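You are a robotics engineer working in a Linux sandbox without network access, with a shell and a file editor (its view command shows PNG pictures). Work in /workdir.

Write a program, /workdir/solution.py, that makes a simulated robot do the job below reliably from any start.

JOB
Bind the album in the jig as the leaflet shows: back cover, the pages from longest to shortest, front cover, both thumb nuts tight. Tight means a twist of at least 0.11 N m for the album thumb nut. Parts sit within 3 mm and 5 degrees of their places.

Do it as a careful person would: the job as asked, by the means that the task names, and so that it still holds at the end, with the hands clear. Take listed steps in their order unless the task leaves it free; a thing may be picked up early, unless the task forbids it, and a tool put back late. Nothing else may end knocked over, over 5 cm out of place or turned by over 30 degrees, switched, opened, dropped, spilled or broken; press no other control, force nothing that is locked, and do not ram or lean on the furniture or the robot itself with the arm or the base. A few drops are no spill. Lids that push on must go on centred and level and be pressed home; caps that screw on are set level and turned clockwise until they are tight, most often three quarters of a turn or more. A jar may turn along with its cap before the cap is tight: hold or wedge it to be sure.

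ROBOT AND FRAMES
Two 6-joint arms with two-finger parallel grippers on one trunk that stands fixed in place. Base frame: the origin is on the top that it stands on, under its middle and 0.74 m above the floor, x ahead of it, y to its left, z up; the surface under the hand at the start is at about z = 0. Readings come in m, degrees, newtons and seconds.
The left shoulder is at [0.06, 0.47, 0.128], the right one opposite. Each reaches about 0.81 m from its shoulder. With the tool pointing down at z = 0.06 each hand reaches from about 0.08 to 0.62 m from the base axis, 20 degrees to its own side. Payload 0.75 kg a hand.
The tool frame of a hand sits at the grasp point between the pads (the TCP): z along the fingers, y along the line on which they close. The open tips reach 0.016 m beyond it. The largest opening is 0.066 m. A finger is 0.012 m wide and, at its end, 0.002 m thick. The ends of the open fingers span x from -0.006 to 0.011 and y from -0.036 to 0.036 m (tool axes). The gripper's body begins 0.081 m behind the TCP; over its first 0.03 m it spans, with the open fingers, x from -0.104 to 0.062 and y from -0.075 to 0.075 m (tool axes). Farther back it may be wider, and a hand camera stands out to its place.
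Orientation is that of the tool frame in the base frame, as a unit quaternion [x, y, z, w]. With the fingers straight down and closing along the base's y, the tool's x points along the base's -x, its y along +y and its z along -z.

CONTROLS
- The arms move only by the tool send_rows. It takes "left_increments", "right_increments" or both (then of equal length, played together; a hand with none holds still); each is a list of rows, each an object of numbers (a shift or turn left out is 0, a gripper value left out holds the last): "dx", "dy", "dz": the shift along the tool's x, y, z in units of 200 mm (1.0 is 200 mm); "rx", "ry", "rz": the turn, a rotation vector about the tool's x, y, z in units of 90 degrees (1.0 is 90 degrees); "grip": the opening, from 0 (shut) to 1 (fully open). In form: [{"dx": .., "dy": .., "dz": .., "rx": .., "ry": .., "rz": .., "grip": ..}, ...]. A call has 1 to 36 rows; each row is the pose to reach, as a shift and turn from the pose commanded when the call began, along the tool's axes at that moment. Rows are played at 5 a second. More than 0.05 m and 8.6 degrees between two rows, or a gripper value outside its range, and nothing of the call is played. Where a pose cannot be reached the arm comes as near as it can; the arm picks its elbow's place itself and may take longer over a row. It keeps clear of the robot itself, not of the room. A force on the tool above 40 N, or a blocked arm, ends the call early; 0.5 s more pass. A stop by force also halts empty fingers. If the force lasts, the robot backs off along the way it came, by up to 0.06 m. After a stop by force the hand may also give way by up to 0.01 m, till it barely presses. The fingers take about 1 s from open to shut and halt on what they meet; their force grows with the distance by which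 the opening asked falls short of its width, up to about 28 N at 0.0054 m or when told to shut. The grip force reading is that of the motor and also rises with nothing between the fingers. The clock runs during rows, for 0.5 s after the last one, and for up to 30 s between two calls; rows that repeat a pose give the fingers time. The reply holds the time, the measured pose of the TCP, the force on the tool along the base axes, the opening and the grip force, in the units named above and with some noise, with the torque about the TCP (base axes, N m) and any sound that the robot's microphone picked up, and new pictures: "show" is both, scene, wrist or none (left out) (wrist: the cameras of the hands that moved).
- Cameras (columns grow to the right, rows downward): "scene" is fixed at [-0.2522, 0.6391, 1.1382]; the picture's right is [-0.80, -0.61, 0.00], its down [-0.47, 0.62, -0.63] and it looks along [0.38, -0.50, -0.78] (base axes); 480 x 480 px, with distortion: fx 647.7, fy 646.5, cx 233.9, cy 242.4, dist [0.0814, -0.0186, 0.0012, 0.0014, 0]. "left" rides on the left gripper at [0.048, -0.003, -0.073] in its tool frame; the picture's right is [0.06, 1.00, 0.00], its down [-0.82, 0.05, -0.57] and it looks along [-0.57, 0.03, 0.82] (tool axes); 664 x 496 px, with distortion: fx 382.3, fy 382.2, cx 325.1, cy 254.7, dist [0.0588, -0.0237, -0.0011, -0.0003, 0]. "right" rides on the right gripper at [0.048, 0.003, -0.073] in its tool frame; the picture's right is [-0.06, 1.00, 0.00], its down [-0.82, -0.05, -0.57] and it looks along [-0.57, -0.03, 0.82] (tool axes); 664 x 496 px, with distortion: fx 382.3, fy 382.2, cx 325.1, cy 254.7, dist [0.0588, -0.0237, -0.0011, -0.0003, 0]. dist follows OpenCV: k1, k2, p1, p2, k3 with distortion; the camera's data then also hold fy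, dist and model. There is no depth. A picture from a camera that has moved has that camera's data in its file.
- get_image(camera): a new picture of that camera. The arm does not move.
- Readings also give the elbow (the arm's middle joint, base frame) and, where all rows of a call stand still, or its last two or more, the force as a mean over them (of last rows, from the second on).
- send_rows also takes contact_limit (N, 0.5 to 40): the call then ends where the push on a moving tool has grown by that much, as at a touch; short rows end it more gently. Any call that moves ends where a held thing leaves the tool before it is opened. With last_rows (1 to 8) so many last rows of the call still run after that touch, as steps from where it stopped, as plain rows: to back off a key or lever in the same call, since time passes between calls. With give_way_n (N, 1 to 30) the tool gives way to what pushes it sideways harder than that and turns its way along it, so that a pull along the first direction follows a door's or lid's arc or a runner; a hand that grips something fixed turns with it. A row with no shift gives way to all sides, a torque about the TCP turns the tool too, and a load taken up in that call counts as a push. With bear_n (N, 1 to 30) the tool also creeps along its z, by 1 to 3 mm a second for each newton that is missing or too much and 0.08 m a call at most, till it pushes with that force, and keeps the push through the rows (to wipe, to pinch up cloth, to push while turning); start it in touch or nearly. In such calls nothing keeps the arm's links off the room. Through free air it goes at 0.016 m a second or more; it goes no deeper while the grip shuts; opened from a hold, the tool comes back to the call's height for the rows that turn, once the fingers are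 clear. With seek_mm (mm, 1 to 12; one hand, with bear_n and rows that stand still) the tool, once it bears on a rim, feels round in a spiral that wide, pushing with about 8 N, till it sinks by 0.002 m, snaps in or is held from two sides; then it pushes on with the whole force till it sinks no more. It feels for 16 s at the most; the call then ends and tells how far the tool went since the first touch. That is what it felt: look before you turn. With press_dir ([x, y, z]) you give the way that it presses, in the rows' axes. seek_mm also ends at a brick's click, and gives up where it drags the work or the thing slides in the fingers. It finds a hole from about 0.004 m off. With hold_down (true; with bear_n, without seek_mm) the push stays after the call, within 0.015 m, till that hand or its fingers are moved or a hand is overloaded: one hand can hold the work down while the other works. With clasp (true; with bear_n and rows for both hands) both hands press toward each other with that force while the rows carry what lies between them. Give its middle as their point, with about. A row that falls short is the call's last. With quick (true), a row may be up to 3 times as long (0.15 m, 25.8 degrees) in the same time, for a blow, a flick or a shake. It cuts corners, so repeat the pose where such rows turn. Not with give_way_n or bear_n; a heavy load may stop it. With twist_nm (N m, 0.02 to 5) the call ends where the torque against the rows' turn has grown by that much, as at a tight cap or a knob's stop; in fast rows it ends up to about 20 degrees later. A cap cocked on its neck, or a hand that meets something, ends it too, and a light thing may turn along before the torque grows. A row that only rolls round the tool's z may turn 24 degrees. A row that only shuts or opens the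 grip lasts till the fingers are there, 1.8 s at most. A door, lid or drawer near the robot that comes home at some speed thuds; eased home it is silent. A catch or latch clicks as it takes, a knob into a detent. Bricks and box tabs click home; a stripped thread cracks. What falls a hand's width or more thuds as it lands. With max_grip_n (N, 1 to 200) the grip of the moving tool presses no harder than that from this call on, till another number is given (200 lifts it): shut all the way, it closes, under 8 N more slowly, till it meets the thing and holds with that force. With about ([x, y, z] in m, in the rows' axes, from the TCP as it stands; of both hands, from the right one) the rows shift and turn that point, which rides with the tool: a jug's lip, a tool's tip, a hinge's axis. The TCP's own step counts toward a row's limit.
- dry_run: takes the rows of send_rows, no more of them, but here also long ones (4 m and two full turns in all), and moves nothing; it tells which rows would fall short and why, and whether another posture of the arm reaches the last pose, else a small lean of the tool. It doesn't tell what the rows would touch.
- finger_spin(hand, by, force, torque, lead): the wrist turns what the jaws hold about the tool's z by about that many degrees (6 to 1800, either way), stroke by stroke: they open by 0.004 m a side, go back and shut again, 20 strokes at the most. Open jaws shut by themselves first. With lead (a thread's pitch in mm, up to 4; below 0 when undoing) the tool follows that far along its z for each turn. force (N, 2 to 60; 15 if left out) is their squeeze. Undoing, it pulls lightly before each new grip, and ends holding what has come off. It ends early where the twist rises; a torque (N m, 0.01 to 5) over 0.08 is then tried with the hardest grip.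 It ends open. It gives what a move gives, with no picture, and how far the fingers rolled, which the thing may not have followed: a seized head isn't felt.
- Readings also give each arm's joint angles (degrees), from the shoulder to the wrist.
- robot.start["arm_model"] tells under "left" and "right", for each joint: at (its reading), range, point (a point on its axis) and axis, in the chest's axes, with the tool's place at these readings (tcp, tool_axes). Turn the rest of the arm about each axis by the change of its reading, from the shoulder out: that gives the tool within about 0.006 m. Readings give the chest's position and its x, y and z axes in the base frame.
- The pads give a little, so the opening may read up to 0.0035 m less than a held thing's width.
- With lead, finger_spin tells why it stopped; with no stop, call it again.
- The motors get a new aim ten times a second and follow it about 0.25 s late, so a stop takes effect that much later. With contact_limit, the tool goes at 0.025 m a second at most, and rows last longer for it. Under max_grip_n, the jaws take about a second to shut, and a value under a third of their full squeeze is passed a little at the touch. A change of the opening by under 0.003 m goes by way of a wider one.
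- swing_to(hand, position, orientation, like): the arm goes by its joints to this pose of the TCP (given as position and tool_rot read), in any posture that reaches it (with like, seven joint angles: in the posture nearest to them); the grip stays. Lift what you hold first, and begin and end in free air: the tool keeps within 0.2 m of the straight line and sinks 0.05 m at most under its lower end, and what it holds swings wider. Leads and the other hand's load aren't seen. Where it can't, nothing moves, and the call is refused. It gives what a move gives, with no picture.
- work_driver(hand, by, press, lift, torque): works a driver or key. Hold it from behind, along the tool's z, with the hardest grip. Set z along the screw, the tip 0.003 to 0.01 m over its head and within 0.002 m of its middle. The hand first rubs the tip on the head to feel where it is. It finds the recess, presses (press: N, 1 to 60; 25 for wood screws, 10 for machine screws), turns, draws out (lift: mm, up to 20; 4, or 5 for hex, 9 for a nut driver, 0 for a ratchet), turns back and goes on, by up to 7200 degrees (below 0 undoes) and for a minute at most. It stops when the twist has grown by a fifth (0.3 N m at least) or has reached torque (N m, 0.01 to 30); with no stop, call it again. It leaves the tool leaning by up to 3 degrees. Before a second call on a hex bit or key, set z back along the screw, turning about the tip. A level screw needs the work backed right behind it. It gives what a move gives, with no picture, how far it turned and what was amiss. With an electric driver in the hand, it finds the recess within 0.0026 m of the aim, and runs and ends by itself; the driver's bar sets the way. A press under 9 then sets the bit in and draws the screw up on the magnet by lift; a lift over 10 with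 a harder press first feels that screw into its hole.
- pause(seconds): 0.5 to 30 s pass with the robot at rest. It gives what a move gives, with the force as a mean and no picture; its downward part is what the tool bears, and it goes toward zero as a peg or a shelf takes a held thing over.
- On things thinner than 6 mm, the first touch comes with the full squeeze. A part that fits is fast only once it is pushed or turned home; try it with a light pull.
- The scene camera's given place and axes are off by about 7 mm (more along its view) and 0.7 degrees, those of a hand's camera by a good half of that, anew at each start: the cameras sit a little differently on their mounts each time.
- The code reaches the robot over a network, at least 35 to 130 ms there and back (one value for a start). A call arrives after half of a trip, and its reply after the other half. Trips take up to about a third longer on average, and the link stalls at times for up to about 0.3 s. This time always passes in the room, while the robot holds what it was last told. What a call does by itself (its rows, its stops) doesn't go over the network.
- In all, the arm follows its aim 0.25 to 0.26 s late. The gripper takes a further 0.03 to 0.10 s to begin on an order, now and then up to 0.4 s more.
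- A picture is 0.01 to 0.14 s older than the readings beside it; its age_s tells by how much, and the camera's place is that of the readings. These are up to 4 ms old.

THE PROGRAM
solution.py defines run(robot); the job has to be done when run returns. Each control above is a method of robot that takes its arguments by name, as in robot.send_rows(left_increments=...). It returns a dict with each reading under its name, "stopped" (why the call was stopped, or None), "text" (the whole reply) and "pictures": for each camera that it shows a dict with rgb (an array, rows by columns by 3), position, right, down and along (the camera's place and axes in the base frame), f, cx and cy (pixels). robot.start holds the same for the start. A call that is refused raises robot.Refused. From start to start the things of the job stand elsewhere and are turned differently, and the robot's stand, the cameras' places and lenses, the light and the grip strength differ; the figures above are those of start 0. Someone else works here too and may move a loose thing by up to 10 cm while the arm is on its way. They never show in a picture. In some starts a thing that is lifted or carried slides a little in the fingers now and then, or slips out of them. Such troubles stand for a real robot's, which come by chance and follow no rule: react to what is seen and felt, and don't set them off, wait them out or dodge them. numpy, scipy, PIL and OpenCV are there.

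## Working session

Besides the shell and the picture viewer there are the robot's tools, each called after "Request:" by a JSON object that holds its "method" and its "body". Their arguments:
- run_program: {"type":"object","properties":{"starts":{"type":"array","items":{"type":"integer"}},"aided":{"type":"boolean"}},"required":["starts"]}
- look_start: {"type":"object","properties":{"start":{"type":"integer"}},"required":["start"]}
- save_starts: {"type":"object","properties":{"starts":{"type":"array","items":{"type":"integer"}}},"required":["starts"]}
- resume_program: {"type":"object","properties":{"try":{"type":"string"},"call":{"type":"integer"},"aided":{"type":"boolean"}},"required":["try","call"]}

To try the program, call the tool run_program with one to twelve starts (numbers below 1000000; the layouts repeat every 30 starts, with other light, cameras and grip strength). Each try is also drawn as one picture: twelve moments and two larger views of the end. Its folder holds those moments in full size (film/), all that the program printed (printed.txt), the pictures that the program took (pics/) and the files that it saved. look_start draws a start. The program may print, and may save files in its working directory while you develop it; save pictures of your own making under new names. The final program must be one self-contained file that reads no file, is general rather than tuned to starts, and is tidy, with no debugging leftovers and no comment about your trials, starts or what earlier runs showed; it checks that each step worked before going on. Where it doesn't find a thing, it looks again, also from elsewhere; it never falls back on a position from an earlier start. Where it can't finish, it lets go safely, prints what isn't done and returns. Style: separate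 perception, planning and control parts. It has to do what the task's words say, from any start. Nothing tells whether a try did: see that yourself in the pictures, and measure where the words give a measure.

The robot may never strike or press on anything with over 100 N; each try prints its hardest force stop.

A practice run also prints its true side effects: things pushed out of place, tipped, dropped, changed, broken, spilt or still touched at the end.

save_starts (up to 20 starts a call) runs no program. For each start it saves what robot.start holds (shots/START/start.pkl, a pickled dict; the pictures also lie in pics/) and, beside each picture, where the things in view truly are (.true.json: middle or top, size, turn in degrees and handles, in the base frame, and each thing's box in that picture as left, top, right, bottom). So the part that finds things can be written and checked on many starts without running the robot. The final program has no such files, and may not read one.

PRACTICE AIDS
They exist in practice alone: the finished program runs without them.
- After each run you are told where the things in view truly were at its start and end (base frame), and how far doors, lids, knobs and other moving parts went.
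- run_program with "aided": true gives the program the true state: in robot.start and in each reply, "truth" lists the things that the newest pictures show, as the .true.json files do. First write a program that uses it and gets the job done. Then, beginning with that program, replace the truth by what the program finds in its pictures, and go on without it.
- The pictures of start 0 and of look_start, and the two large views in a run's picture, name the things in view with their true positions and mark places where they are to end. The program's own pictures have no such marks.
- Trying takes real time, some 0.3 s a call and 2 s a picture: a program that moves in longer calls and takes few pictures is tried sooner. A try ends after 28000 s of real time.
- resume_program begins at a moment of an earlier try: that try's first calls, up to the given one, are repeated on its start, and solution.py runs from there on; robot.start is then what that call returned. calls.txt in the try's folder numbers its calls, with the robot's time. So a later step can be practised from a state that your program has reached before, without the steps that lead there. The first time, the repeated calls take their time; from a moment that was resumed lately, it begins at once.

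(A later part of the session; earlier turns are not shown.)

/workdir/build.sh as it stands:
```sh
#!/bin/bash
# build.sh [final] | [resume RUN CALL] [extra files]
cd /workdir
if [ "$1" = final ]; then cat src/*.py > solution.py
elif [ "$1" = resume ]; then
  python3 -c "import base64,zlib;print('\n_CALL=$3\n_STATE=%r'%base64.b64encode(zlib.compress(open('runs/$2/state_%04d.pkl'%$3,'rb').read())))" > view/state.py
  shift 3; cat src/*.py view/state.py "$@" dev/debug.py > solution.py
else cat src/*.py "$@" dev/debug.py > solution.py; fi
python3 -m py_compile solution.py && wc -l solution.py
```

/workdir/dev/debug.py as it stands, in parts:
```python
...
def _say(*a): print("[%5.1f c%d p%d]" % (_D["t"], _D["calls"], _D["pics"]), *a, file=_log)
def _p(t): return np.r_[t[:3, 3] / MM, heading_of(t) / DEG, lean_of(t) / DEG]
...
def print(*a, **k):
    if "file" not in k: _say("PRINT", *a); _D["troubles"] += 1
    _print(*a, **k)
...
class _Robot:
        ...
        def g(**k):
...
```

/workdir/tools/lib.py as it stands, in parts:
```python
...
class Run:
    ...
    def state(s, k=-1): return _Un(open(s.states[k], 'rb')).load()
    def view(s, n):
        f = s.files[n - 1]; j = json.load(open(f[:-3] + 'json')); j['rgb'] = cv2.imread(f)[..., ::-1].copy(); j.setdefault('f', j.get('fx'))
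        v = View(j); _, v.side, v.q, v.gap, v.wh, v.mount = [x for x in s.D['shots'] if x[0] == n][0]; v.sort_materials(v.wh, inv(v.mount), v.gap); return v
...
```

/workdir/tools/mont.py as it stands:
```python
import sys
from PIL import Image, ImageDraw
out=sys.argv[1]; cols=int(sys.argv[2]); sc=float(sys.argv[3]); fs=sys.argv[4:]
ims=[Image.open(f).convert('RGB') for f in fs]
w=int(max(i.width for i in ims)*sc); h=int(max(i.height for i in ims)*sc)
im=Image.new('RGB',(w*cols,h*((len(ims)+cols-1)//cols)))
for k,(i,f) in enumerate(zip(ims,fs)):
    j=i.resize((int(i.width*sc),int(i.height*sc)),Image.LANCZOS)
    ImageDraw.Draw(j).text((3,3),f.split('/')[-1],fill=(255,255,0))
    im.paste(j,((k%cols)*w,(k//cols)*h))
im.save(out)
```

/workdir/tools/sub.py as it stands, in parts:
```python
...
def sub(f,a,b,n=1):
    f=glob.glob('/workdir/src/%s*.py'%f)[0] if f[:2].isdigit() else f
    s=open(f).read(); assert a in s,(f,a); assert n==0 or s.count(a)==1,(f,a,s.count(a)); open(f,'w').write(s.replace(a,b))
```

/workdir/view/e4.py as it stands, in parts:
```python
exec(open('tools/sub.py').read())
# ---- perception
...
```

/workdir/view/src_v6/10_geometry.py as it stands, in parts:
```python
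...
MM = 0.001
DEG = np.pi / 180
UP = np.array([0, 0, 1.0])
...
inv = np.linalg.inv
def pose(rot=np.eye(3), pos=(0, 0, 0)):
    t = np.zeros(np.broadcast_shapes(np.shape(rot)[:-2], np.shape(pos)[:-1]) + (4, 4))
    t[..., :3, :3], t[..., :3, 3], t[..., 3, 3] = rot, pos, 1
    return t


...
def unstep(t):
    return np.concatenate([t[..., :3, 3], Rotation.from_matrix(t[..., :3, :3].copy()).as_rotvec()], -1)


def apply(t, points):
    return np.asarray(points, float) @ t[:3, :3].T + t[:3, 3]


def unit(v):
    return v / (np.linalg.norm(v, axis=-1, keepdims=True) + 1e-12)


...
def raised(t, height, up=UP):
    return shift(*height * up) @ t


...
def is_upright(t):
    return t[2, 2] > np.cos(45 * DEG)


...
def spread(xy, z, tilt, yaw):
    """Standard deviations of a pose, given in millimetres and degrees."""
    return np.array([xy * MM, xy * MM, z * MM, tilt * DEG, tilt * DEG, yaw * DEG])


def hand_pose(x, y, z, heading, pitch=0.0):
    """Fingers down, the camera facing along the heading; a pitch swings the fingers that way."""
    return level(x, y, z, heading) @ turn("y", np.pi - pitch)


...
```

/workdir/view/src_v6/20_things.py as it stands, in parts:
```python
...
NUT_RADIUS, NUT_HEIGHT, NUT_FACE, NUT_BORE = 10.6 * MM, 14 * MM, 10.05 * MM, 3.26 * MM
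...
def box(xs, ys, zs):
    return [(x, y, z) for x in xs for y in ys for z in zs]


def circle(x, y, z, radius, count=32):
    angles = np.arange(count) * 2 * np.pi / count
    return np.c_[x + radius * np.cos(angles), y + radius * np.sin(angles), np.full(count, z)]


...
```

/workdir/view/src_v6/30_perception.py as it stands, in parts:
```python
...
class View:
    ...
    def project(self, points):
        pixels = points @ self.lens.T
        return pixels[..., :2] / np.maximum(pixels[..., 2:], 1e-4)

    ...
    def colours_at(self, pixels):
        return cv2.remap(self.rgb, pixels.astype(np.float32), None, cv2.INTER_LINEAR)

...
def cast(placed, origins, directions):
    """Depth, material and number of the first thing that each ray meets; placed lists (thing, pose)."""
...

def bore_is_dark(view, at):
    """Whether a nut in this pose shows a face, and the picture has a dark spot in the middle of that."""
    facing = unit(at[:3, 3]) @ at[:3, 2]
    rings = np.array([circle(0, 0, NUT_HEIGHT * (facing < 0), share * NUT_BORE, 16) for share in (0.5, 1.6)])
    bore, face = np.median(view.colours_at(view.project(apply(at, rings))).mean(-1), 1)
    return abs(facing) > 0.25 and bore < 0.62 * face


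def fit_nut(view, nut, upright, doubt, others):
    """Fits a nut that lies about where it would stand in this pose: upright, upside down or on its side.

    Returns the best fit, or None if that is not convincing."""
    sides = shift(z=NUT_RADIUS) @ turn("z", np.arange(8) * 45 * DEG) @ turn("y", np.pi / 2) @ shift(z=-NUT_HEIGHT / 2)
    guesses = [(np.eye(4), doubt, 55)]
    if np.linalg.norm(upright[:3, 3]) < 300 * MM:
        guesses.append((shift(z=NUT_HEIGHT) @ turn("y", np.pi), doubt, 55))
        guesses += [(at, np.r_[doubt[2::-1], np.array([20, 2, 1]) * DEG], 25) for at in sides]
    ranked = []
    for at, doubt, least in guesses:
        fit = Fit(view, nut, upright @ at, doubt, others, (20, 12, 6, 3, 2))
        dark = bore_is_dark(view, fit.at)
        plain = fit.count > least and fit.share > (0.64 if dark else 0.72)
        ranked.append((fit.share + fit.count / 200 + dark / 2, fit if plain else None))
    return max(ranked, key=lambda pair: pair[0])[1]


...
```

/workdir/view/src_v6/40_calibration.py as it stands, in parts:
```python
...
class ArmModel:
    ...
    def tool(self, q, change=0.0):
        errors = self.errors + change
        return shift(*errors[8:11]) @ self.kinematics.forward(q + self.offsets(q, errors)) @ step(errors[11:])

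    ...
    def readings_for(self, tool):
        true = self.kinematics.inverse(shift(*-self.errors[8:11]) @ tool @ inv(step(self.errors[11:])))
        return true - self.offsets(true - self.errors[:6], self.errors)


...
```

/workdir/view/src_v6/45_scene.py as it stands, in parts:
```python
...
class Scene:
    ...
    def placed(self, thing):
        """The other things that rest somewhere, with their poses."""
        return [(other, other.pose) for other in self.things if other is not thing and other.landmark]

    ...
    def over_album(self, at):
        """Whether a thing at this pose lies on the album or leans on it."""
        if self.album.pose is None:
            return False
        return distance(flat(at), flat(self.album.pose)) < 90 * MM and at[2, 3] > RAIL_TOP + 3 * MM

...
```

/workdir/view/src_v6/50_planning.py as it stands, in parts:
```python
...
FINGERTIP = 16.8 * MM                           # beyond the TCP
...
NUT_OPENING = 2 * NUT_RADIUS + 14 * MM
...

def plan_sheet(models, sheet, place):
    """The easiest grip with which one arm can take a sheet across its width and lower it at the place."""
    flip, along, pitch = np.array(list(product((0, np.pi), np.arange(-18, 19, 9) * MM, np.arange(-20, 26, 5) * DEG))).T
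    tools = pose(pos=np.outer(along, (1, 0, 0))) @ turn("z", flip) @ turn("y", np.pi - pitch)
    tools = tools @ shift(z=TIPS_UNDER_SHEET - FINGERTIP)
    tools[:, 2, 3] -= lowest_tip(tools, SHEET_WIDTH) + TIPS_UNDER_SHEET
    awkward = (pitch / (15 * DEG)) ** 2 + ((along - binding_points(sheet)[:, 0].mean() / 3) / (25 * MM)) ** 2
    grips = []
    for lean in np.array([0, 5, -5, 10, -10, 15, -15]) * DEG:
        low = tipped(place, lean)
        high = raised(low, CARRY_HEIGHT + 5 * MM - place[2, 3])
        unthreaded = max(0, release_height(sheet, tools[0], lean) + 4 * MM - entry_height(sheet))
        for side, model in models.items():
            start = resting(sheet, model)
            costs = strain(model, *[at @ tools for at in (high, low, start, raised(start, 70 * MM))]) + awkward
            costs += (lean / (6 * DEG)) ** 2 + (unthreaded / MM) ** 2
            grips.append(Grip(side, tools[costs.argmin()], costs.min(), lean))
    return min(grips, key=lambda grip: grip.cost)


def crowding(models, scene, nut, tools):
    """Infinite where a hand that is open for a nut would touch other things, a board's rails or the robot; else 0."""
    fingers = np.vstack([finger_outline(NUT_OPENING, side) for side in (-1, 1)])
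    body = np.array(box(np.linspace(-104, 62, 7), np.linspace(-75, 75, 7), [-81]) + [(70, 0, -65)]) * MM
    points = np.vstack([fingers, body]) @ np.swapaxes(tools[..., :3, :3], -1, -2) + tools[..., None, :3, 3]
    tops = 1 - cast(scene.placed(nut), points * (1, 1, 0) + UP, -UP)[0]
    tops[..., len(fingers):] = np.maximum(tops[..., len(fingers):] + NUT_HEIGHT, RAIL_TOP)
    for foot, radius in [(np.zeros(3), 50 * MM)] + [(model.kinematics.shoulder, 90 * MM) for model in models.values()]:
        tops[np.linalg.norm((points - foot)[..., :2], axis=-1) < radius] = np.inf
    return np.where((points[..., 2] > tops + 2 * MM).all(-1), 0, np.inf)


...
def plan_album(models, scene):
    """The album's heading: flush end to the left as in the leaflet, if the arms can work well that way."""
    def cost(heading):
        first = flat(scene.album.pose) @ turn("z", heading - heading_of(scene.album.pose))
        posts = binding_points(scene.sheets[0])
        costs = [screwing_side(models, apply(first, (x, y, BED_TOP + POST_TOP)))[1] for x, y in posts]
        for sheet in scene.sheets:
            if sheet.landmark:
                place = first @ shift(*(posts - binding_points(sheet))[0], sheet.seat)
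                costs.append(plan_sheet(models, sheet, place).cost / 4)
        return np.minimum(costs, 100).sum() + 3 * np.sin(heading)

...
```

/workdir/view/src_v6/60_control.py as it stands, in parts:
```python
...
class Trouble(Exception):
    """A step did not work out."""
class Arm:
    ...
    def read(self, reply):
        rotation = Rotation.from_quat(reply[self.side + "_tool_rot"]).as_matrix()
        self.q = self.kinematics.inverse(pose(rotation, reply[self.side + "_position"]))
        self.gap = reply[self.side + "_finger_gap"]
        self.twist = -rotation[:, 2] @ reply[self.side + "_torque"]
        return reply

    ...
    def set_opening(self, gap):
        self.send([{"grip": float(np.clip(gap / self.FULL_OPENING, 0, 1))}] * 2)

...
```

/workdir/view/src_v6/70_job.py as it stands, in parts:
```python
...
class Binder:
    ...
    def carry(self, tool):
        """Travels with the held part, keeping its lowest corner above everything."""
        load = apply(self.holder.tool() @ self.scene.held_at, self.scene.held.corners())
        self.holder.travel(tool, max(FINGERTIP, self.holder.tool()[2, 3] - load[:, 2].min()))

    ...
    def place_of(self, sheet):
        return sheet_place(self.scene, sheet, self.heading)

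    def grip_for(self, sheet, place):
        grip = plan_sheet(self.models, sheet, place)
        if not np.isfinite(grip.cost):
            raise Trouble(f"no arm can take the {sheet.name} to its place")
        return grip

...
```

```bash
cd /workdir; cat tools/sub.py; python3 - <<'E'
exec(open('tools/sub.py').read())
sub('30','''def bore_is_dark(view, at):
    """Whether a nut in this pose shows a face, and the picture has a dark spot in the middle of that."""
    facing = unit(at[:3, 3]) @ at[:3, 2]
    rings = np.array([circle(0, 0, NUT_HEIGHT * (facing < 0), share * NUT_BORE, 16) for share in (0.5, 1.6)])
    bore, face = np.median(view.colours_at(view.project(apply(at, rings))).mean(-1), 1)
    return abs(facing) > 0.25 and bore < 0.62 * face
''','''def bore_shown(view, at):
    """How plainly a nut's bore appears where this pose puts it, 0 to 1. Even a lit bore is poor in blue."""
    facing = unit(at[:3, 3]) @ at[:3, 2]
    rings = np.array([circle(0, 0, NUT_HEIGHT * (facing < 0), share * NUT_BORE, 16) for share in (0.5, 1.6)])
    bore, face = np.median(view.colours_at(view.project(apply(at, rings)))[..., 2], 1) + 4
    return np.interp(bore / face, (0.45, 0.85), (1, 0)) * (abs(facing) > 0.25)
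''')
sub('30','''        dark = bore_is_dark(view, fit.at)
        plain = fit.count > least and fit.share > (0.64 if dark else 0.72)
        ranked.append((fit.share + fit.count / 200 + dark / 2, fit if plain else None))
''','''        bore = bore_shown(view, fit.at)
        plain = fit.count > least and fit.share > 0.72 - 0.08 * bore
        ranked.append((fit.share + fit.count / 200 + bore / 2 + 0.05 * is_upright(at), fit if plain else None))
''')
E
grep -n "bore_is_dark" src/*.py; for s in 90 91; do grep -n -B22 "PRINT" runs/039_start$s/log.txt | cut -c1-190; done
```

```text
import glob
def sub(f,a,b,n=1):
    f=glob.glob('/workdir/src/%s*.py'%f)[0] if f[:2].isdigit() else f
    s=open(f).read(); assert a in s,(f,a); assert n==0 or s.count(a)==1,(f,a,s.count(a)); open(f,'w').write(s.replace(a,b))
513-[539.0 c361 p71]     fit front cover 0.94 103/111 d [-0.11 -0.02 -0.09  0.34 -0.17 -0.04] sd [0.09 0.04 0.07 0.2  0.1  0.05]
514-[539.0 c361 p71]   held True [ -0.34  -0.11 -12.29   0.26   0.13  -0.04]
515-[539.0 c361 p71]   posts [ 1.2  -0.51  1.11 -0.39]
516-[539.0 c361 p71]     fit red page 0.95 38/40 d [ 0.21  0.02  0.08 -0.26 -0.2  -0.19] sd [0.23 0.6  1.12 0.88 0.71 0.4 ]
517-[539.0 c361 p71]     fit post 0.88 22/24 d [ 0.79 -0.23 -0.    0.    0.   -0.  ] sd [0.07 0.09 0.1  0.1  0.1  0.1 ]
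518-[539.0 c361 p71]   noticed [('red page', array([279.93, -11.11,  41.7 , -47.88,   0.  ]))] misfits [0.97]
519-[539.0 c361 p71]   album [280.06 -11.15  41.76 -48.03   0.33]
520-[541.1 c362 p71]   move l to [277.19  -8.91  96.49 132.27   0.29] err [ 1.41  1.1  -0.99 -0.75  0.41  0.22] F [-1.6, 3.2, 0.5]
521-[542.1 c363 p71]   move l to [277.19  -8.91  89.   132.27   0.29] err [ 1.76 -1.6   2.82 -0.15 -0.23  0.19] F [1.1, -0.8, 2.7]
522-[543.1 c364 p71]   move l to [277.19  -8.91  87.15 132.27   0.29] err [ 0.25 -0.32  0.19  0.03  0.19  0.18] F [0.9, -0.9, 3.3]
523-[544.2 c365 p71]   move l to [277.19  -8.91  82.49 132.27   0.29] err [ 0.37 -0.82  0.04 -0.02  0.08  0.06] F [0.0, -1.5, 2.2]
524-[544.2 c365 p71]   lowered, left 0.0
525-[545.3 c367 p72]     fit front cover 0.99 131/133 d [ 0.09  0.03 -0.04 -0.24  0.1   0.02] sd [0.12 0.04 0.07 0.22 0.09 0.05]
526-[545.3 c367 p72]   held True [ -0.22  -0.19 -12.34   0.02   0.03  -0.01]
527-[546.7 c368 p72]   move l to [277.06  -8.88  77.54 132.25   0.04] err [ 0.41 -0.15  0.6   0.26  0.29  0.12] F [0.6, -1.8, 1.6]
528-[546.7 c368 p72]   lowered, left 0.6
529-[547.7 c369 p72]   move l to [277.06  -8.88  73.15 132.25   0.04] err [ 0.12  1.15 -4.72  0.21  0.18  0.07] F [2.8, -5.3, 1.4]
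530-[548.7 c370 p72]   move l to [277.06  -8.88  65.8  132.25   0.04] err [-0.46  0.04  2.64  0.48 -0.06  0.07] F [-2.4, 4.9, 0.7]
531-[549.7 c371 p72]   move l to [277.06  -8.88  65.8  132.25   0.04] err [ 0.26 -1.35  2.32  0.59 -0.37  0.07] F [-1.0, 0.1, 1.4]
532-[549.7 c371 p72]   lowered, left 5.0
533-[550.8 c373 p73]     fit front cover 1.00 132/132 d [ 0.04  0.03  0.04 -0.17 -0.02  0.  ] sd [0.1  0.04 0.07 0.24 0.09 0.05]
534-[550.8 c373 p73]   held True [ -0.19  -0.25 -12.3   -0.15   0.05  -0.01]
535:[550.8 c373 p73] PRINT the front cover is caught; lifting it again
535-[572.4 c369 p71]   held True [ 10.7   -0.08 -12.68   0.14  -7.98  -0.1 ]
536-[572.4 c369 p71]   posts [-0.25  0.81  0.93  0.74]
537-[572.4 c369 p71]     fit red page 0.94 47/43 d [ 1.99  0.22 -0.07  0.25  0.11  0.03] sd [0.11 0.2  0.46 0.77 0.29 0.17]
538-[572.4 c369 p71]     fit first thumb nut 0.83 74/46 d [ 0.29  0.18 -0.14 -0.22  0.05 -0.02] sd [0.49 2.08 1.01 0.74 0.69 2.99]
539-[572.4 c369 p71]     fit post 1.00 23/23 d [ 0.22  0.65  0.01 -0.    0.   -0.  ] sd [0.07 0.09 0.1  0.1  0.1  0.1 ]
540-[572.4 c369 p71]   noticed [('red page', array([288.31, -52.6 ,  41.75, -89.89,   0.01]))] misfits [1.61 0.69]
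541-[572.4 c369 p71]   album [288.39 -53.12  41.7  -89.84   0.28]
542-[574.6 c370 p71]   move l to [288.98 -37.22  96.88  90.16   7.98] err [-0.23 -0.31  2.25 -0.18  0.15  0.17] F [-3.9, 7.8, -0.9]
543-[575.8 c371 p71]   move l to [288.98 -37.22  93.71  90.16   7.98] err [-1.72  1.6  -3.8   0.06  0.4   0.19] F [-2.2, 3.6, 0.2]
544-[576.8 c372 p71]   move l to [288.98 -37.22  86.39  90.16   7.98] err [ 0.33 -0.27  3.06 -0.2  -0.17  0.12] F [-3.3, 4.8, 0.3]
545-[577.8 c373 p71]   move l to [288.98 -37.22  82.88  90.16   7.98] err [ 0.95 -0.93  3.01 -0.45 -0.57  0.11] F [0.0, -2.3, 2.9]
546-[578.8 c374 p71]   move l to [288.98 -37.22  82.88  90.16   7.98] err [-1.37  2.11 -2.07  0.28  0.48 -0.02] F [-4.0, 7.2, -0.9]
547-[578.8 c374 p71]   lowered, left -2.1
548-[579.9 c376 p72]     fit front cover 1.00 96/96 d [ 0.09  0.03 -0.06  0.05 -0.02  0.04] sd [0.14 0.04 0.07 0.25 0.08 0.05]
549-[579.9 c376 p72]   held True [ 10.79  -0.1  -12.74   0.2   -7.96  -0.07]
550-[581.2 c377 p72]   move l to [288.97 -37.13  77.94  90.13   7.96] err [ 0.39  0.35 -2.22  0.21  0.3  -0.07] F [-2.7, 4.0, 1.1]
551-[581.2 c377 p72]   lowered, left -2.2
552-[582.1 c378 p72]   move l to [288.97 -37.13  71.98  90.13   7.96] err [ 0.81 -1.34  3.68  0.12 -0.11 -0.15] F [-1.6, 4.1, 0.9]
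553-[583.1 c379 p72]   move l to [288.97 -37.13  71.94  90.13   7.96] err [ 1.23 -2.02  3.45 -0.05 -0.43 -0.14] F [0.0, -2.4, 2.1]
554-[583.1 c379 p72]   lowered, left 10.9
555-[584.2 c381 p73]     fit front cover 0.99 118/119 d [ 0.08  0.01 -0.07  0.03  0.06  0.02] sd [0.13 0.04 0.07 0.23 0.08 0.04]
556-[584.2 c381 p73]   held True [ 10.89  -0.1  -12.8    0.23  -8.02  -0.05]
557:[584.2 c381 p73] PRINT the front cover is caught; lifting it again
```

```bash
cd /workdir; grep -E "PRINT|PICK|DROP" runs/038_start0/log.txt | grep -E "yellow|purpose" | cut -c1-170 | tail -16; ls runs/038_start0/fit_0[789]* | tr '\n' ' ' | sed 's/runs.038_start0.//g'
```

```text
[434.8 c269 p53] PRINT dropped on purpose
[565.4 c354 p67] PICK yellow page right [ 320.92 -422.39   16.      2.04    0.01] grip [  9.    0.  -12.5   0.    0.    0. ] cost 0.0 lean 0
[595.4 c371 p70] DROP yellow page 0.78 [ 295.79 -109.03   89.04  -36.76    0.86]
[599.0 c373 p70] PRINT dropped on purpose
[616.7 c382 p72] PICK yellow page right [ 292.51 -111.66   16.16  -41.77   25.9 ] grip [  9.    0.  -12.5   0.    0.    0. ] cost 0.0 lean 0
[639.8 c397 p74] PRINT the fingers did not close on the yellow page
[654.8 c403 p76] PICK yellow page right [ 295.87 -108.35   15.68  -45.86   25.24] grip [  9.    0.  -12.5   0.    0.    0. ] cost 0.0 lean 0
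[672.1 c416 p78] PRINT the fingers did not get down to the yellow page
[677.7 c420 p79] PICK yellow page right [ 295.8  -108.27   15.95  -45.85   25.29] grip [  9.    0.  -12.5   0.    0.    0. ] cost 0.0 lean 0
[695.0 c433 p81] PRINT the fingers did not get down to the yellow page
[700.4 c437 p82] PICK yellow page right [ 295.78 -108.31   15.96  -45.86   25.34] grip [  9.    0.  -12.5   0.    0.    0. ] cost 0.0 lean 0
[724.0 c453 p84] PRINT the fingers did not close on the yellow page
[739.4 c459 p86] PICK yellow page right [ 299.13 -106.02   15.2   -46.51   24.38] grip [  9.    0.  -12.5   0.    0.    0. ] cost 0.0 lean 0
[832.0 c533 p97] PRINT dropped on purpose
[940.8 c609 p110] PRINT dropped on purpose
[1030.1 c680 p123] PRINT dropped on purpose
fit_070.jpg fit_072.jpg fit_073.jpg fit_074.jpg fit_076.jpg fit_077.jpg fit_078.jpg fit_079.jpg fit_080.jpg fit_081.jpg fit_082.jpg fit_083.jpg fit_084.jpg fit_086.jpg fit_087.jpg fit_088.jpg fit_089.jpg fit_090.jpg fit_091.jpg fit_092.jpg fit_093.jpg fit_094.jpg fit_095.jpg fit_096.jpg fit_097.jpg fit_099.jpg 
```

```bash
cd /workdir; R=runs/038_start0; python3 tools/mont.py view/m1.png 3 0.6 $R/fit_072.jpg $R/fit_073.jpg $R/fit_074.jpg $R/fit_078.jpg $R/fit_084.jpg $R/fit_088.jpg; awk '/c382 p72\] PICK/,/c416 p78\] PRINT/' $R/log.txt | grep -E "move|lowered|opening|PRINT" | cut -c1-170
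```

```text
[620.3 c383 p72]   move r to [ 256.3  -131.86   99.09  138.23   25.9 ] err [ 2.18 -0.52 -1.79  0.14 -0.19 -0.02] F [2.0, 6.7, -1.3]
[624.0 c386 p73]   move r to [ 271.67 -118.25   57.54  138.26   25.88] err [-0.42 -0.24 -0.67 -0.6   0.06 -0.25] F [-0.7, -0.7, 2.3]
[627.2 c389 p74]   move r to [ 273.62 -116.47   52.    138.25   25.89] err [-2.06 -1.7  -0.46 -0.25  0.03 -0.19] F [-0.2, -2.1, 2.7]
[628.5 c390 p74]   move r to [ 275.3  -114.96   47.34  138.25   25.89] err [-0.97  0.79  0.27 -0.12  0.06 -0.03] F [-3.5, -5.1, 1.1]
[629.5 c391 p74]   move r to [ 277.23 -113.23   42.    138.25   25.89] err [-0.63  1.25  0.08 -0.12  0.07 -0.03] F [-2.8, -5.1, 1.6]
[629.5 c391 p74]   lowered, left -0.1
[630.7 c392 p74]   move r to [ 279.51 -111.19   35.71  138.25   25.89] err [ 1.38 -0.5   1.05 -0.32  0.1   0.24] F [-2.6, -4.3, 2.0]
[631.8 c393 p74]   move r to [ 280.52 -110.28   32.9   138.25   25.89] err [ 1.64  0.19  3.66 -0.65  0.24  0.17] F [-5.0, -7.2, 6.9]
[632.8 c394 p74]   move r to [ 281.75 -109.18   29.51  138.25   25.89] err [ 1.    0.19  6.95 -0.79  0.18  0.16] F [-10.4, -16.0, 17.7]
[632.8 c394 p74]   lowered, left 5.9
[634.7 c395 p74]   opening r 0 -> 0.0 19.0
[637.3 c396 p74]   opening r 66 -> 0.0651 0.0
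[639.8 c397 p74]   move r to [ 283.32 -104.4   115.    138.56   27.12] err [-1.39 -2.07 -7.94  1.07 -0.14 -0.09] F [-0.1, 0.9, -5.1]
[639.8 c397 p74] PRINT the fingers did not close on the yellow page
[646.2 c398 p74]   move r to [ 266.18 -151.4   170.   -122.93    0.  ] err [-2.01 -0.44 -1.9  -0.06  0.14 -0.17] F [-3.4, -4.8, -2.0]
[653.7 c401 p75]   move r to [281.12   6.4  115.   132.78   0.  ] err [ 1.21 -0.53 -0.99  0.28  0.21 -0.53] F [-4.6, -11.4, -2.7]
[658.5 c404 p76]   move r to [ 259.39 -125.46   99.09  134.14   25.24] err [-3.26  1.85 -1.09  0.29 -0.07 -0.19] F [2.3, 6.6, -0.7]
[661.9 c407 p77]   move r to [ 274.92 -113.3    57.4   134.15   25.27] err [ 0.6  -3.31 -1.26  0.18 -0.01  0.35] F [-0.4, -1.1, 2.4]
[665.0 c410 p78]   move r to [ 276.84 -111.75   51.9   134.16   25.36] err [-0.48 -0.83 -0.49 -0.36  0.47  0.14] F [-1.0, -2.5, 2.7]
[666.0 c411 p78]   move r to [ 278.72 -110.29   46.88  134.16   25.36] err [ 0.   -1.   -0.18 -0.51  0.48 -0.11] F [0.3, -0.8, 1.6]
[667.3 c412 p78]   move r to [ 280.57 -108.84   41.91  134.16   25.36] err [ 0.88  1.15  0.15 -0.63  0.12  0.07] F [-2.7, -4.9, 1.8]
[667.3 c412 p78]   lowered, left -0.5
[668.5 c413 p78]   move r to [ 282.99 -106.95   35.44  134.16   25.36] err [-0.32  1.26  1.7  -0.05  0.13  0.64] F [-3.9, -6.0, 1.7]
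[669.6 c414 p78]   move r to [ 283.9  -106.24   33.    134.16   25.36] err [-0.74  0.75  4.02 -0.07 -0.02  0.13] F [-8.1, -9.3, 7.4]
[670.6 c415 p78]   move r to [ 283.95 -106.2    32.86  134.16   25.36] err [-0.6   0.92  4.16 -0.1  -0.09 -0.04] F [-7.2, -10.4, 10.8]
[670.6 c415 p78]   lowered, left 7.6
[672.1 c416 p78]   move r to [ 274.79 -113.36   57.13  134.16   25.36] err [ 3.48  0.01 -3.63  0.11 -0.28  0.29] F [3.8, 6.5, -2.8]
[672.1 c416 p78] PRINT the fingers did not get down to the yellow page
```

View /workdir/view/m1.png

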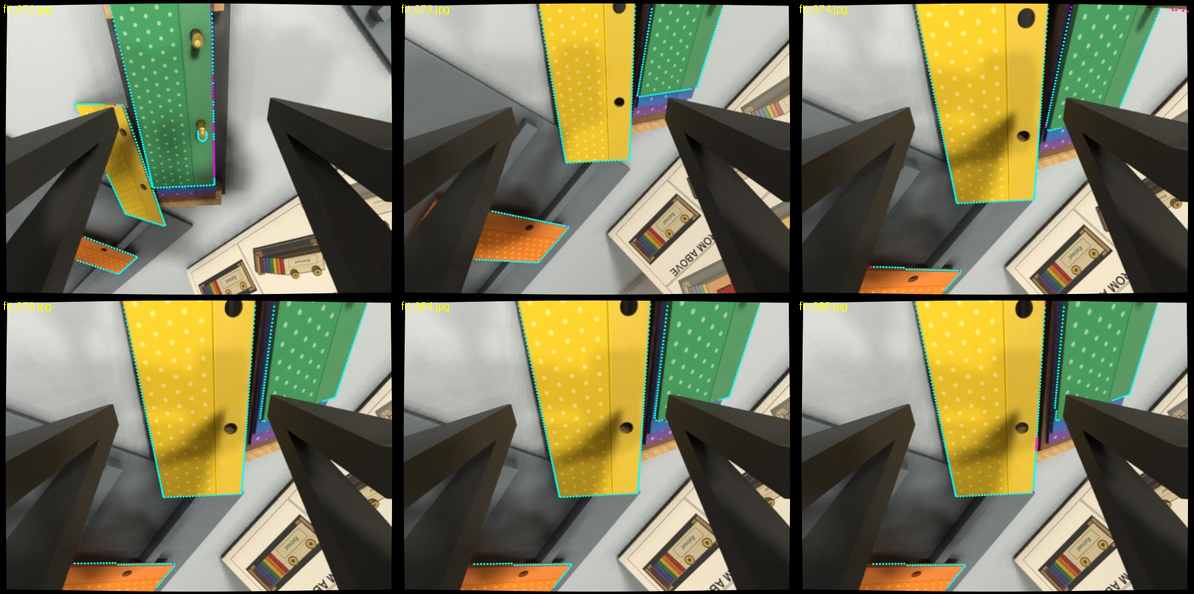

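```bash
cd /workdir; cat > tools/twist.py <<'E'
import sys,re,glob,numpy as np
for R in sorted(glob.glob('/workdir/runs/%s_*'%sys.argv[1])):
    L=open(R+'/log.txt').read()
    parts=re.split(r'\] STEP ',L); out=[]
    for p in parts:
        f=re.findall(r'follow (\d+) q6 (\S+) twist (\S+) None',p)
        if not f: continue
        small=[float(t) for n,q,t in f if int(n)==1]
        fr=np.median([float(t) for n,q,t in f[:5]]+[float(t) for n,q,t in f[5:] if int(n)>3 and float(t)>0.02])
        h=re.findall(r'height (\S+) in hand',p)
        out.append('fr %.2f last %s h %s n%d'%(fr,' '.join('%.2f'%(t-fr) for t in small[-6:-1]),h[-1] if h else '',len(h)))
    print(R[-8:],' | '.join(out))
E
python3 tools/twist.py 039; grep -h "TEXT" runs/03[39]_*/log.txt | sed 's/^\[[^]]*\] *//' | sed 's/[0-9.]\+/N/g' | sort | uniq -c | sort -rn | head
```

```text
start115 fr 0.07 last 0.10 0.13 0.06 0.23 0.19 h 0.0 n11 | fr 0.07 last 0.05 0.20 0.05 0.19 0.34 h -0.2 n11
_start79 fr 0.08 last 0.14 0.10 0.20 0.13 0.32 h 0.2 n12 | fr 0.10 last 0.08 0.23 0.20 0.19 0.29 h -0.1 n12
_start87 fr 0.08 last 0.22 0.12 0.17 0.12 0.38 h -0.3 n11 | fr 0.10 last 0.01 0.13 0.09 0.21 0.25 h 0.1 n10
_start88 fr 0.09 last -0.01 0.01 0.25 0.00 0.27 h -0.8 n11 | fr 0.10 last 0.00 0.05 0.08 0.18 0.26 h -0.2 n10
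_start89 fr 0.07 last 0.02 0.02 0.08 0.17 0.20 h 0.1 n10 | fr 0.07 last 0.06 0.17 0.07 0.12 0.27 h 0.2 n10
_start90 fr 0.10 last 0.18 0.14 0.19 0.10 0.36 h -0.2 n12 | fr 0.09 last 0.23 0.14 0.12 0.13 0.36 h -0.1 n11
_start91 fr 0.10 last 0.02 0.04 0.14 0.20 0.29 h -0.4 n11 | fr 0.10 last 0.03 0.11 0.16 0.19 0.37 h 0.4 n11
_start92 fr 0.06 last 0.23 0.09 0.25 0.14 0.43 h 0.1 n10 | fr 0.08 last 0.11 0.01 0.22 0.11 0.30 h 0.1 n11
_start93 fr 0.07 last 0.10 0.18 0.09 0.04 0.24 h 0.0 n13 | fr 0.07 last 0.01 0.07 0.13 0.21 0.33 h 0.3 n11
_start94 fr 0.11 last -0.08 0.17 0.08 0.23 0.45 h 0.1 n10 | fr 0.10 last 0.04 0.04 0.04 0.17 0.26 h 0.2 n11
_start95 fr 0.08 last 0.04 0.18 0.19 0.11 0.33 h -0.1 n11 | fr 0.08 last 0.14 0.16 0.08 0.05 0.26 h 0.2 n12
_start96 fr 0.09 last 0.14 0.09 0.12 0.23 0.35 h -0.1 n11 | fr 0.08 last 0.05 0.07 0.07 0.21 0.26 h -0.3 n11
   1181 TEXT ['head pan, tilt: [N, N]']
      2 TEXT ['stopped in row N (left hand): the held thing left the tool; the commanded pose is now the measured one']
      1 TEXT ['stopped in row N (right hand): the held thing left the tool; the commanded pose is now the measured one']
```

```bash
cd /workdir; python3 - <<'E'
exec(open('tools/sub.py').read())
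sub('50','''def plan_sheet(models, sheet, place):
''','''def heights_under(scene, thing, tools, points):
    """Where some points of a hand are in each of these poses, and how high the other things reach there."""
    others = [(other, other.pose) for other in scene.things
              if other is not thing and (other.landmark or other is scene.album)]
    points = points @ np.swapaxes(tools[..., :3, :3], -1, -2) + tools[..., None, :3, 3]
    return points, 1 - cast(others, points * (1, 1, 0) + UP, -UP)[0]


def plan_sheet(models, scene, sheet, place):
''')
sub('50','''    grips = []
    for lean in np.array([0, 5, -5, 10, -10, 15, -15]) * DEG:
''','''    sweep = np.array(box(np.arange(-12, 21, 4), (-39, -35, -31, 31, 35, 39), [FINGERTIP / MM])) * MM
    tips, tops = heights_under(scene, sheet, sheet.pose @ tools, sweep)
    awkward += (np.maximum(0, tops - tips[..., 2]).max(-1) / (5 * MM)) ** 2
    grips = []
    for lean in np.array([0, 5, -5, 10, -10, 15, -15]) * DEG:
''')
sub('50','''    points = np.vstack([fingers, body]) @ np.swapaxes(tools[..., :3, :3], -1, -2) + tools[..., None, :3, 3]
    tops = 1 - cast(scene.placed(nut), points * (1, 1, 0) + UP, -UP)[0]
''','''    points, tops = heights_under(scene, nut, tools, np.vstack([fingers, body]))
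''')
sub('50','plan_sheet(models, sheet, place).cost / 4','plan_sheet(models, scene, sheet, place).cost / 4')
sub('70','plan_sheet(self.models, sheet, place)','plan_sheet(self.models, self.scene, sheet, place)')
E
cat > view/v9.py <<'E'
exec(open('/workdir/tools/lib.py').read())
U=spread(1,1,1,1)
for tag in ('038_start29','038_start0','039_start93','039_start89'):
    r=Run(tag)
    for k,f in enumerate(r.states):
        b=r.state(k); sh=b.to_do[0]
        if sh.is_round or not sh.landmark or b.scene.album.pose is None: continue
        if b.heading is None:
            t=time.time(); b.heading=plan_album(b.models,b.scene); print('plan_album',time.time()-t)
        t=time.time(); g=plan_sheet(b.models,b.scene,sh,sh.home if b.scene.over_album(sh.pose) and sh.home is not None else b.place_of(sh))
        print(tag,f[-8:-4],sh.name,sh.pose[:3,3]/MM,g.side,unstep(inv(hand_pose(0,0,0,0))@g.tool)/U,'%.1f %.2fs'%(g.cost,time.time()-t))
E
python3 view/v9.py
```

```text
plan_album 1.2881193161010742
038_start29 0032 back cover [281.32 104.71  16.01] left [   9.    -0.   -12.5   -0.    -0.  -180. ] 0.0 0.08s
038_start29 0140 purple page [ 295.55 -396.75   16.02] right [  9.    0.  -12.5   0.    0.    0. ] 0.0 0.09s
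038_start29 0213 blue page [ 310.3  -245.3    15.98] right [  9.    0.  -12.5   0.    0.    0. ] 0.0 0.09s
038_start29 0254 blue page [235.77 -59.23  29.9 ] right [  -9.    -0.   -12.5   -0.    -0.  -180. ] 1.3 0.09s
038_start29 0265 blue page [236.18 -57.38  33.2 ] right [  -9.    -0.   -12.5   -0.    -0.  -180. ] 1.4 0.08s
038_start29 0295 blue page [238.63 -56.95  30.33] right [  -9.    -0.   -12.5   -0.    -0.  -180. ] 1.3 0.08s
plan_album 1.345465898513794
038_start0 0032 back cover [321.68 139.76  15.99] left [ 10.09   0.   -13.39   0.    -5.     0.  ] 0.1 0.08s
038_start0 0101 purple page [ 319.39 -346.58   16.03] right [  9.    0.  -12.5   0.    0.    0. ] 0.0 0.08s
038_start0 0174 blue page [ 314.29 -195.02   16.01] right [  9.    0.  -12.5   0.    0.    0. ] 0.0 0.08s
038_start0 0245 green page [322.57 368.56  16.01] left [  9.    0.  -12.5   0.    0.    0. ] 0.1 0.08s
038_start0 0350 yellow page [ 320.93 -422.37   16.  ] right [  9.    0.  -12.5   0.    0.    0. ] 0.0 0.08s
038_start0 0416 yellow page [ 295.73 -108.34   15.98] right [ -21.24   -0.    -14.77  -23.49   -0.   -178.46] 2.0 0.07s
038_start0 0433 yellow page [ 295.74 -108.35   16.  ] right [ -21.24   -0.    -14.77  -23.49   -0.   -178.46] 2.0 0.06s
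038_start0 0511 orange page [ 317.55 -269.65   15.86] right [ -0.    0.  -12.5   0.    0.    0. ] 0.0 0.08s
038_start0 0585 red page [321.66 216.15  16.  ] left [ -0.    0.  -12.5   0.    0.    0. ] 0.0 0.09s
038_start0 0658 front cover [322.55 291.95  15.96] left [ -0.    0.  -12.5   0.    0.    0. ] 0.0 0.08s
plan_album 1.325448751449585
039_start93 0032 back cover [329.33 249.98  16.02] left [  9.    0.  -12.5   0.    0.    0. ] 0.0 0.06s
039_start93 0075 purple page [ 319.31 -240.44   16.  ] right [ 22.28   0.   -15.25   0.   -20.     0.  ] 7.5 0.08s
039_start93 0117 blue page [326.08 -89.39  16.  ] left [ 23.28   0.   -15.57   0.   -25.     0.  ] 5.2 0.08s
039_start93 0168 green page [325.86 478.23  16.04] left [  9.    0.  -12.5   0.    0.    0. ] 0.0 0.09s
039_start93 0210 yellow page [ 315.17 -316.87   16.04] right [ 21.24   0.   -14.77   0.   -15.     0.  ] 7.0 0.09s
039_start93 0254 orange page [ 322.63 -165.35   15.96] right [ 21.24   0.   -14.77   0.   -15.     0.  ] 6.8 0.10s
039_start93 0297 red page [328.52 326.05  16.  ] left [ -0.    0.  -12.5   0.    0.    0. ] 0.0 0.10s
039_start93 0338 front cover [328.27 401.66  16.05] left [ -0.    0.  -12.5   0.    0.    0. ] 0.0 0.09s
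plan_album 1.473846435546875
039_start89 0032 back cover [280.78 103.78  16.01] left [  9.    0.  -12.5   0.    0.    0. ] 0.0 0.07s
039_start89 0072 purple page [ 294.96 -396.36   16.01] right [  9.    0.  -12.5   0.    0.    0. ] 0.0 0.10s
039_start89 0116 blue page [ 310.   -246.08   16.02] right [  9.    0.  -12.5   0.    0.    0. ] 0.0 0.09s
039_start89 0158 green page [269.22 332.69  16.01] left [  9.    0.  -12.5   0.    0.    0. ] 0.0 0.09s
039_start89 0202 yellow page [ 288.   -472.36   16.01] right [  9.    0.  -12.5   0.    0.    0. ] 0.0 0.09s
039_start89 0244 orange page [ 303.24 -321.13   15.98] right [ -0.    0.  -12.5   0.    0.    0. ] 0.0 0.09s
039_start89 0284 red page [276.64 180.36  15.98] left [ -0.    0.  -12.5   0.    0.    0. ] 0.0 0.09s
039_start89 0325 front cover [273.08 256.03  15.95] left [ -0.    0.  -12.5   0.    0.    0. ] 0.0 0.09s
```

```bash
cd /workdir; cat > dev/drop2.py <<'E'


_LIMITS = (2600, 26)
_dropped = set()
_again = Binder.see_album_again
def _drop(b, tools):
    part, arm = b.scene.held, b.holder
    k = (b.scene.sheets + b.scene.nuts).index(part)
    rng = np.random.default_rng(int(abs(b.scene.sheets[0].home[1, 3]) * 1e6) + k)
    if k not in _dropped and (part.is_round or rng.uniform() < 0.3):
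        share = rng.uniform(0.1, 1.0) if part.is_round else rng.uniform(0.6, 1.0)
        _dropped.add(k)
        here, there = arm.tool(), tools[0]
        q = arm.model.readings_for(raised(here, there[2, 3] - here[2, 3])); q2 = arm.model.readings_for(there)
        mid = arm.model.tool(q + share * (q2 - q)); mid[:3, 3] = here[:3, 3] + share * (there - here)[:3, 3]; mid[2, 3] = there[2, 3]
        b.carry(mid); _say("DROP", part.name, round(share, 2), _p(arm.tool() @ b.scene.held_at))
        arm.set_opening(NUT_OPENING if part.is_round else arm.FULL_OPENING); arm.set_opening(0)
        raise Trouble("dropped on purpose")
    _dropped.add(k)
    _again(b, tools)
Binder.see_album_again = _drop
E
./build.sh dev/drop2.py
```

```text
1989 solution.py
```

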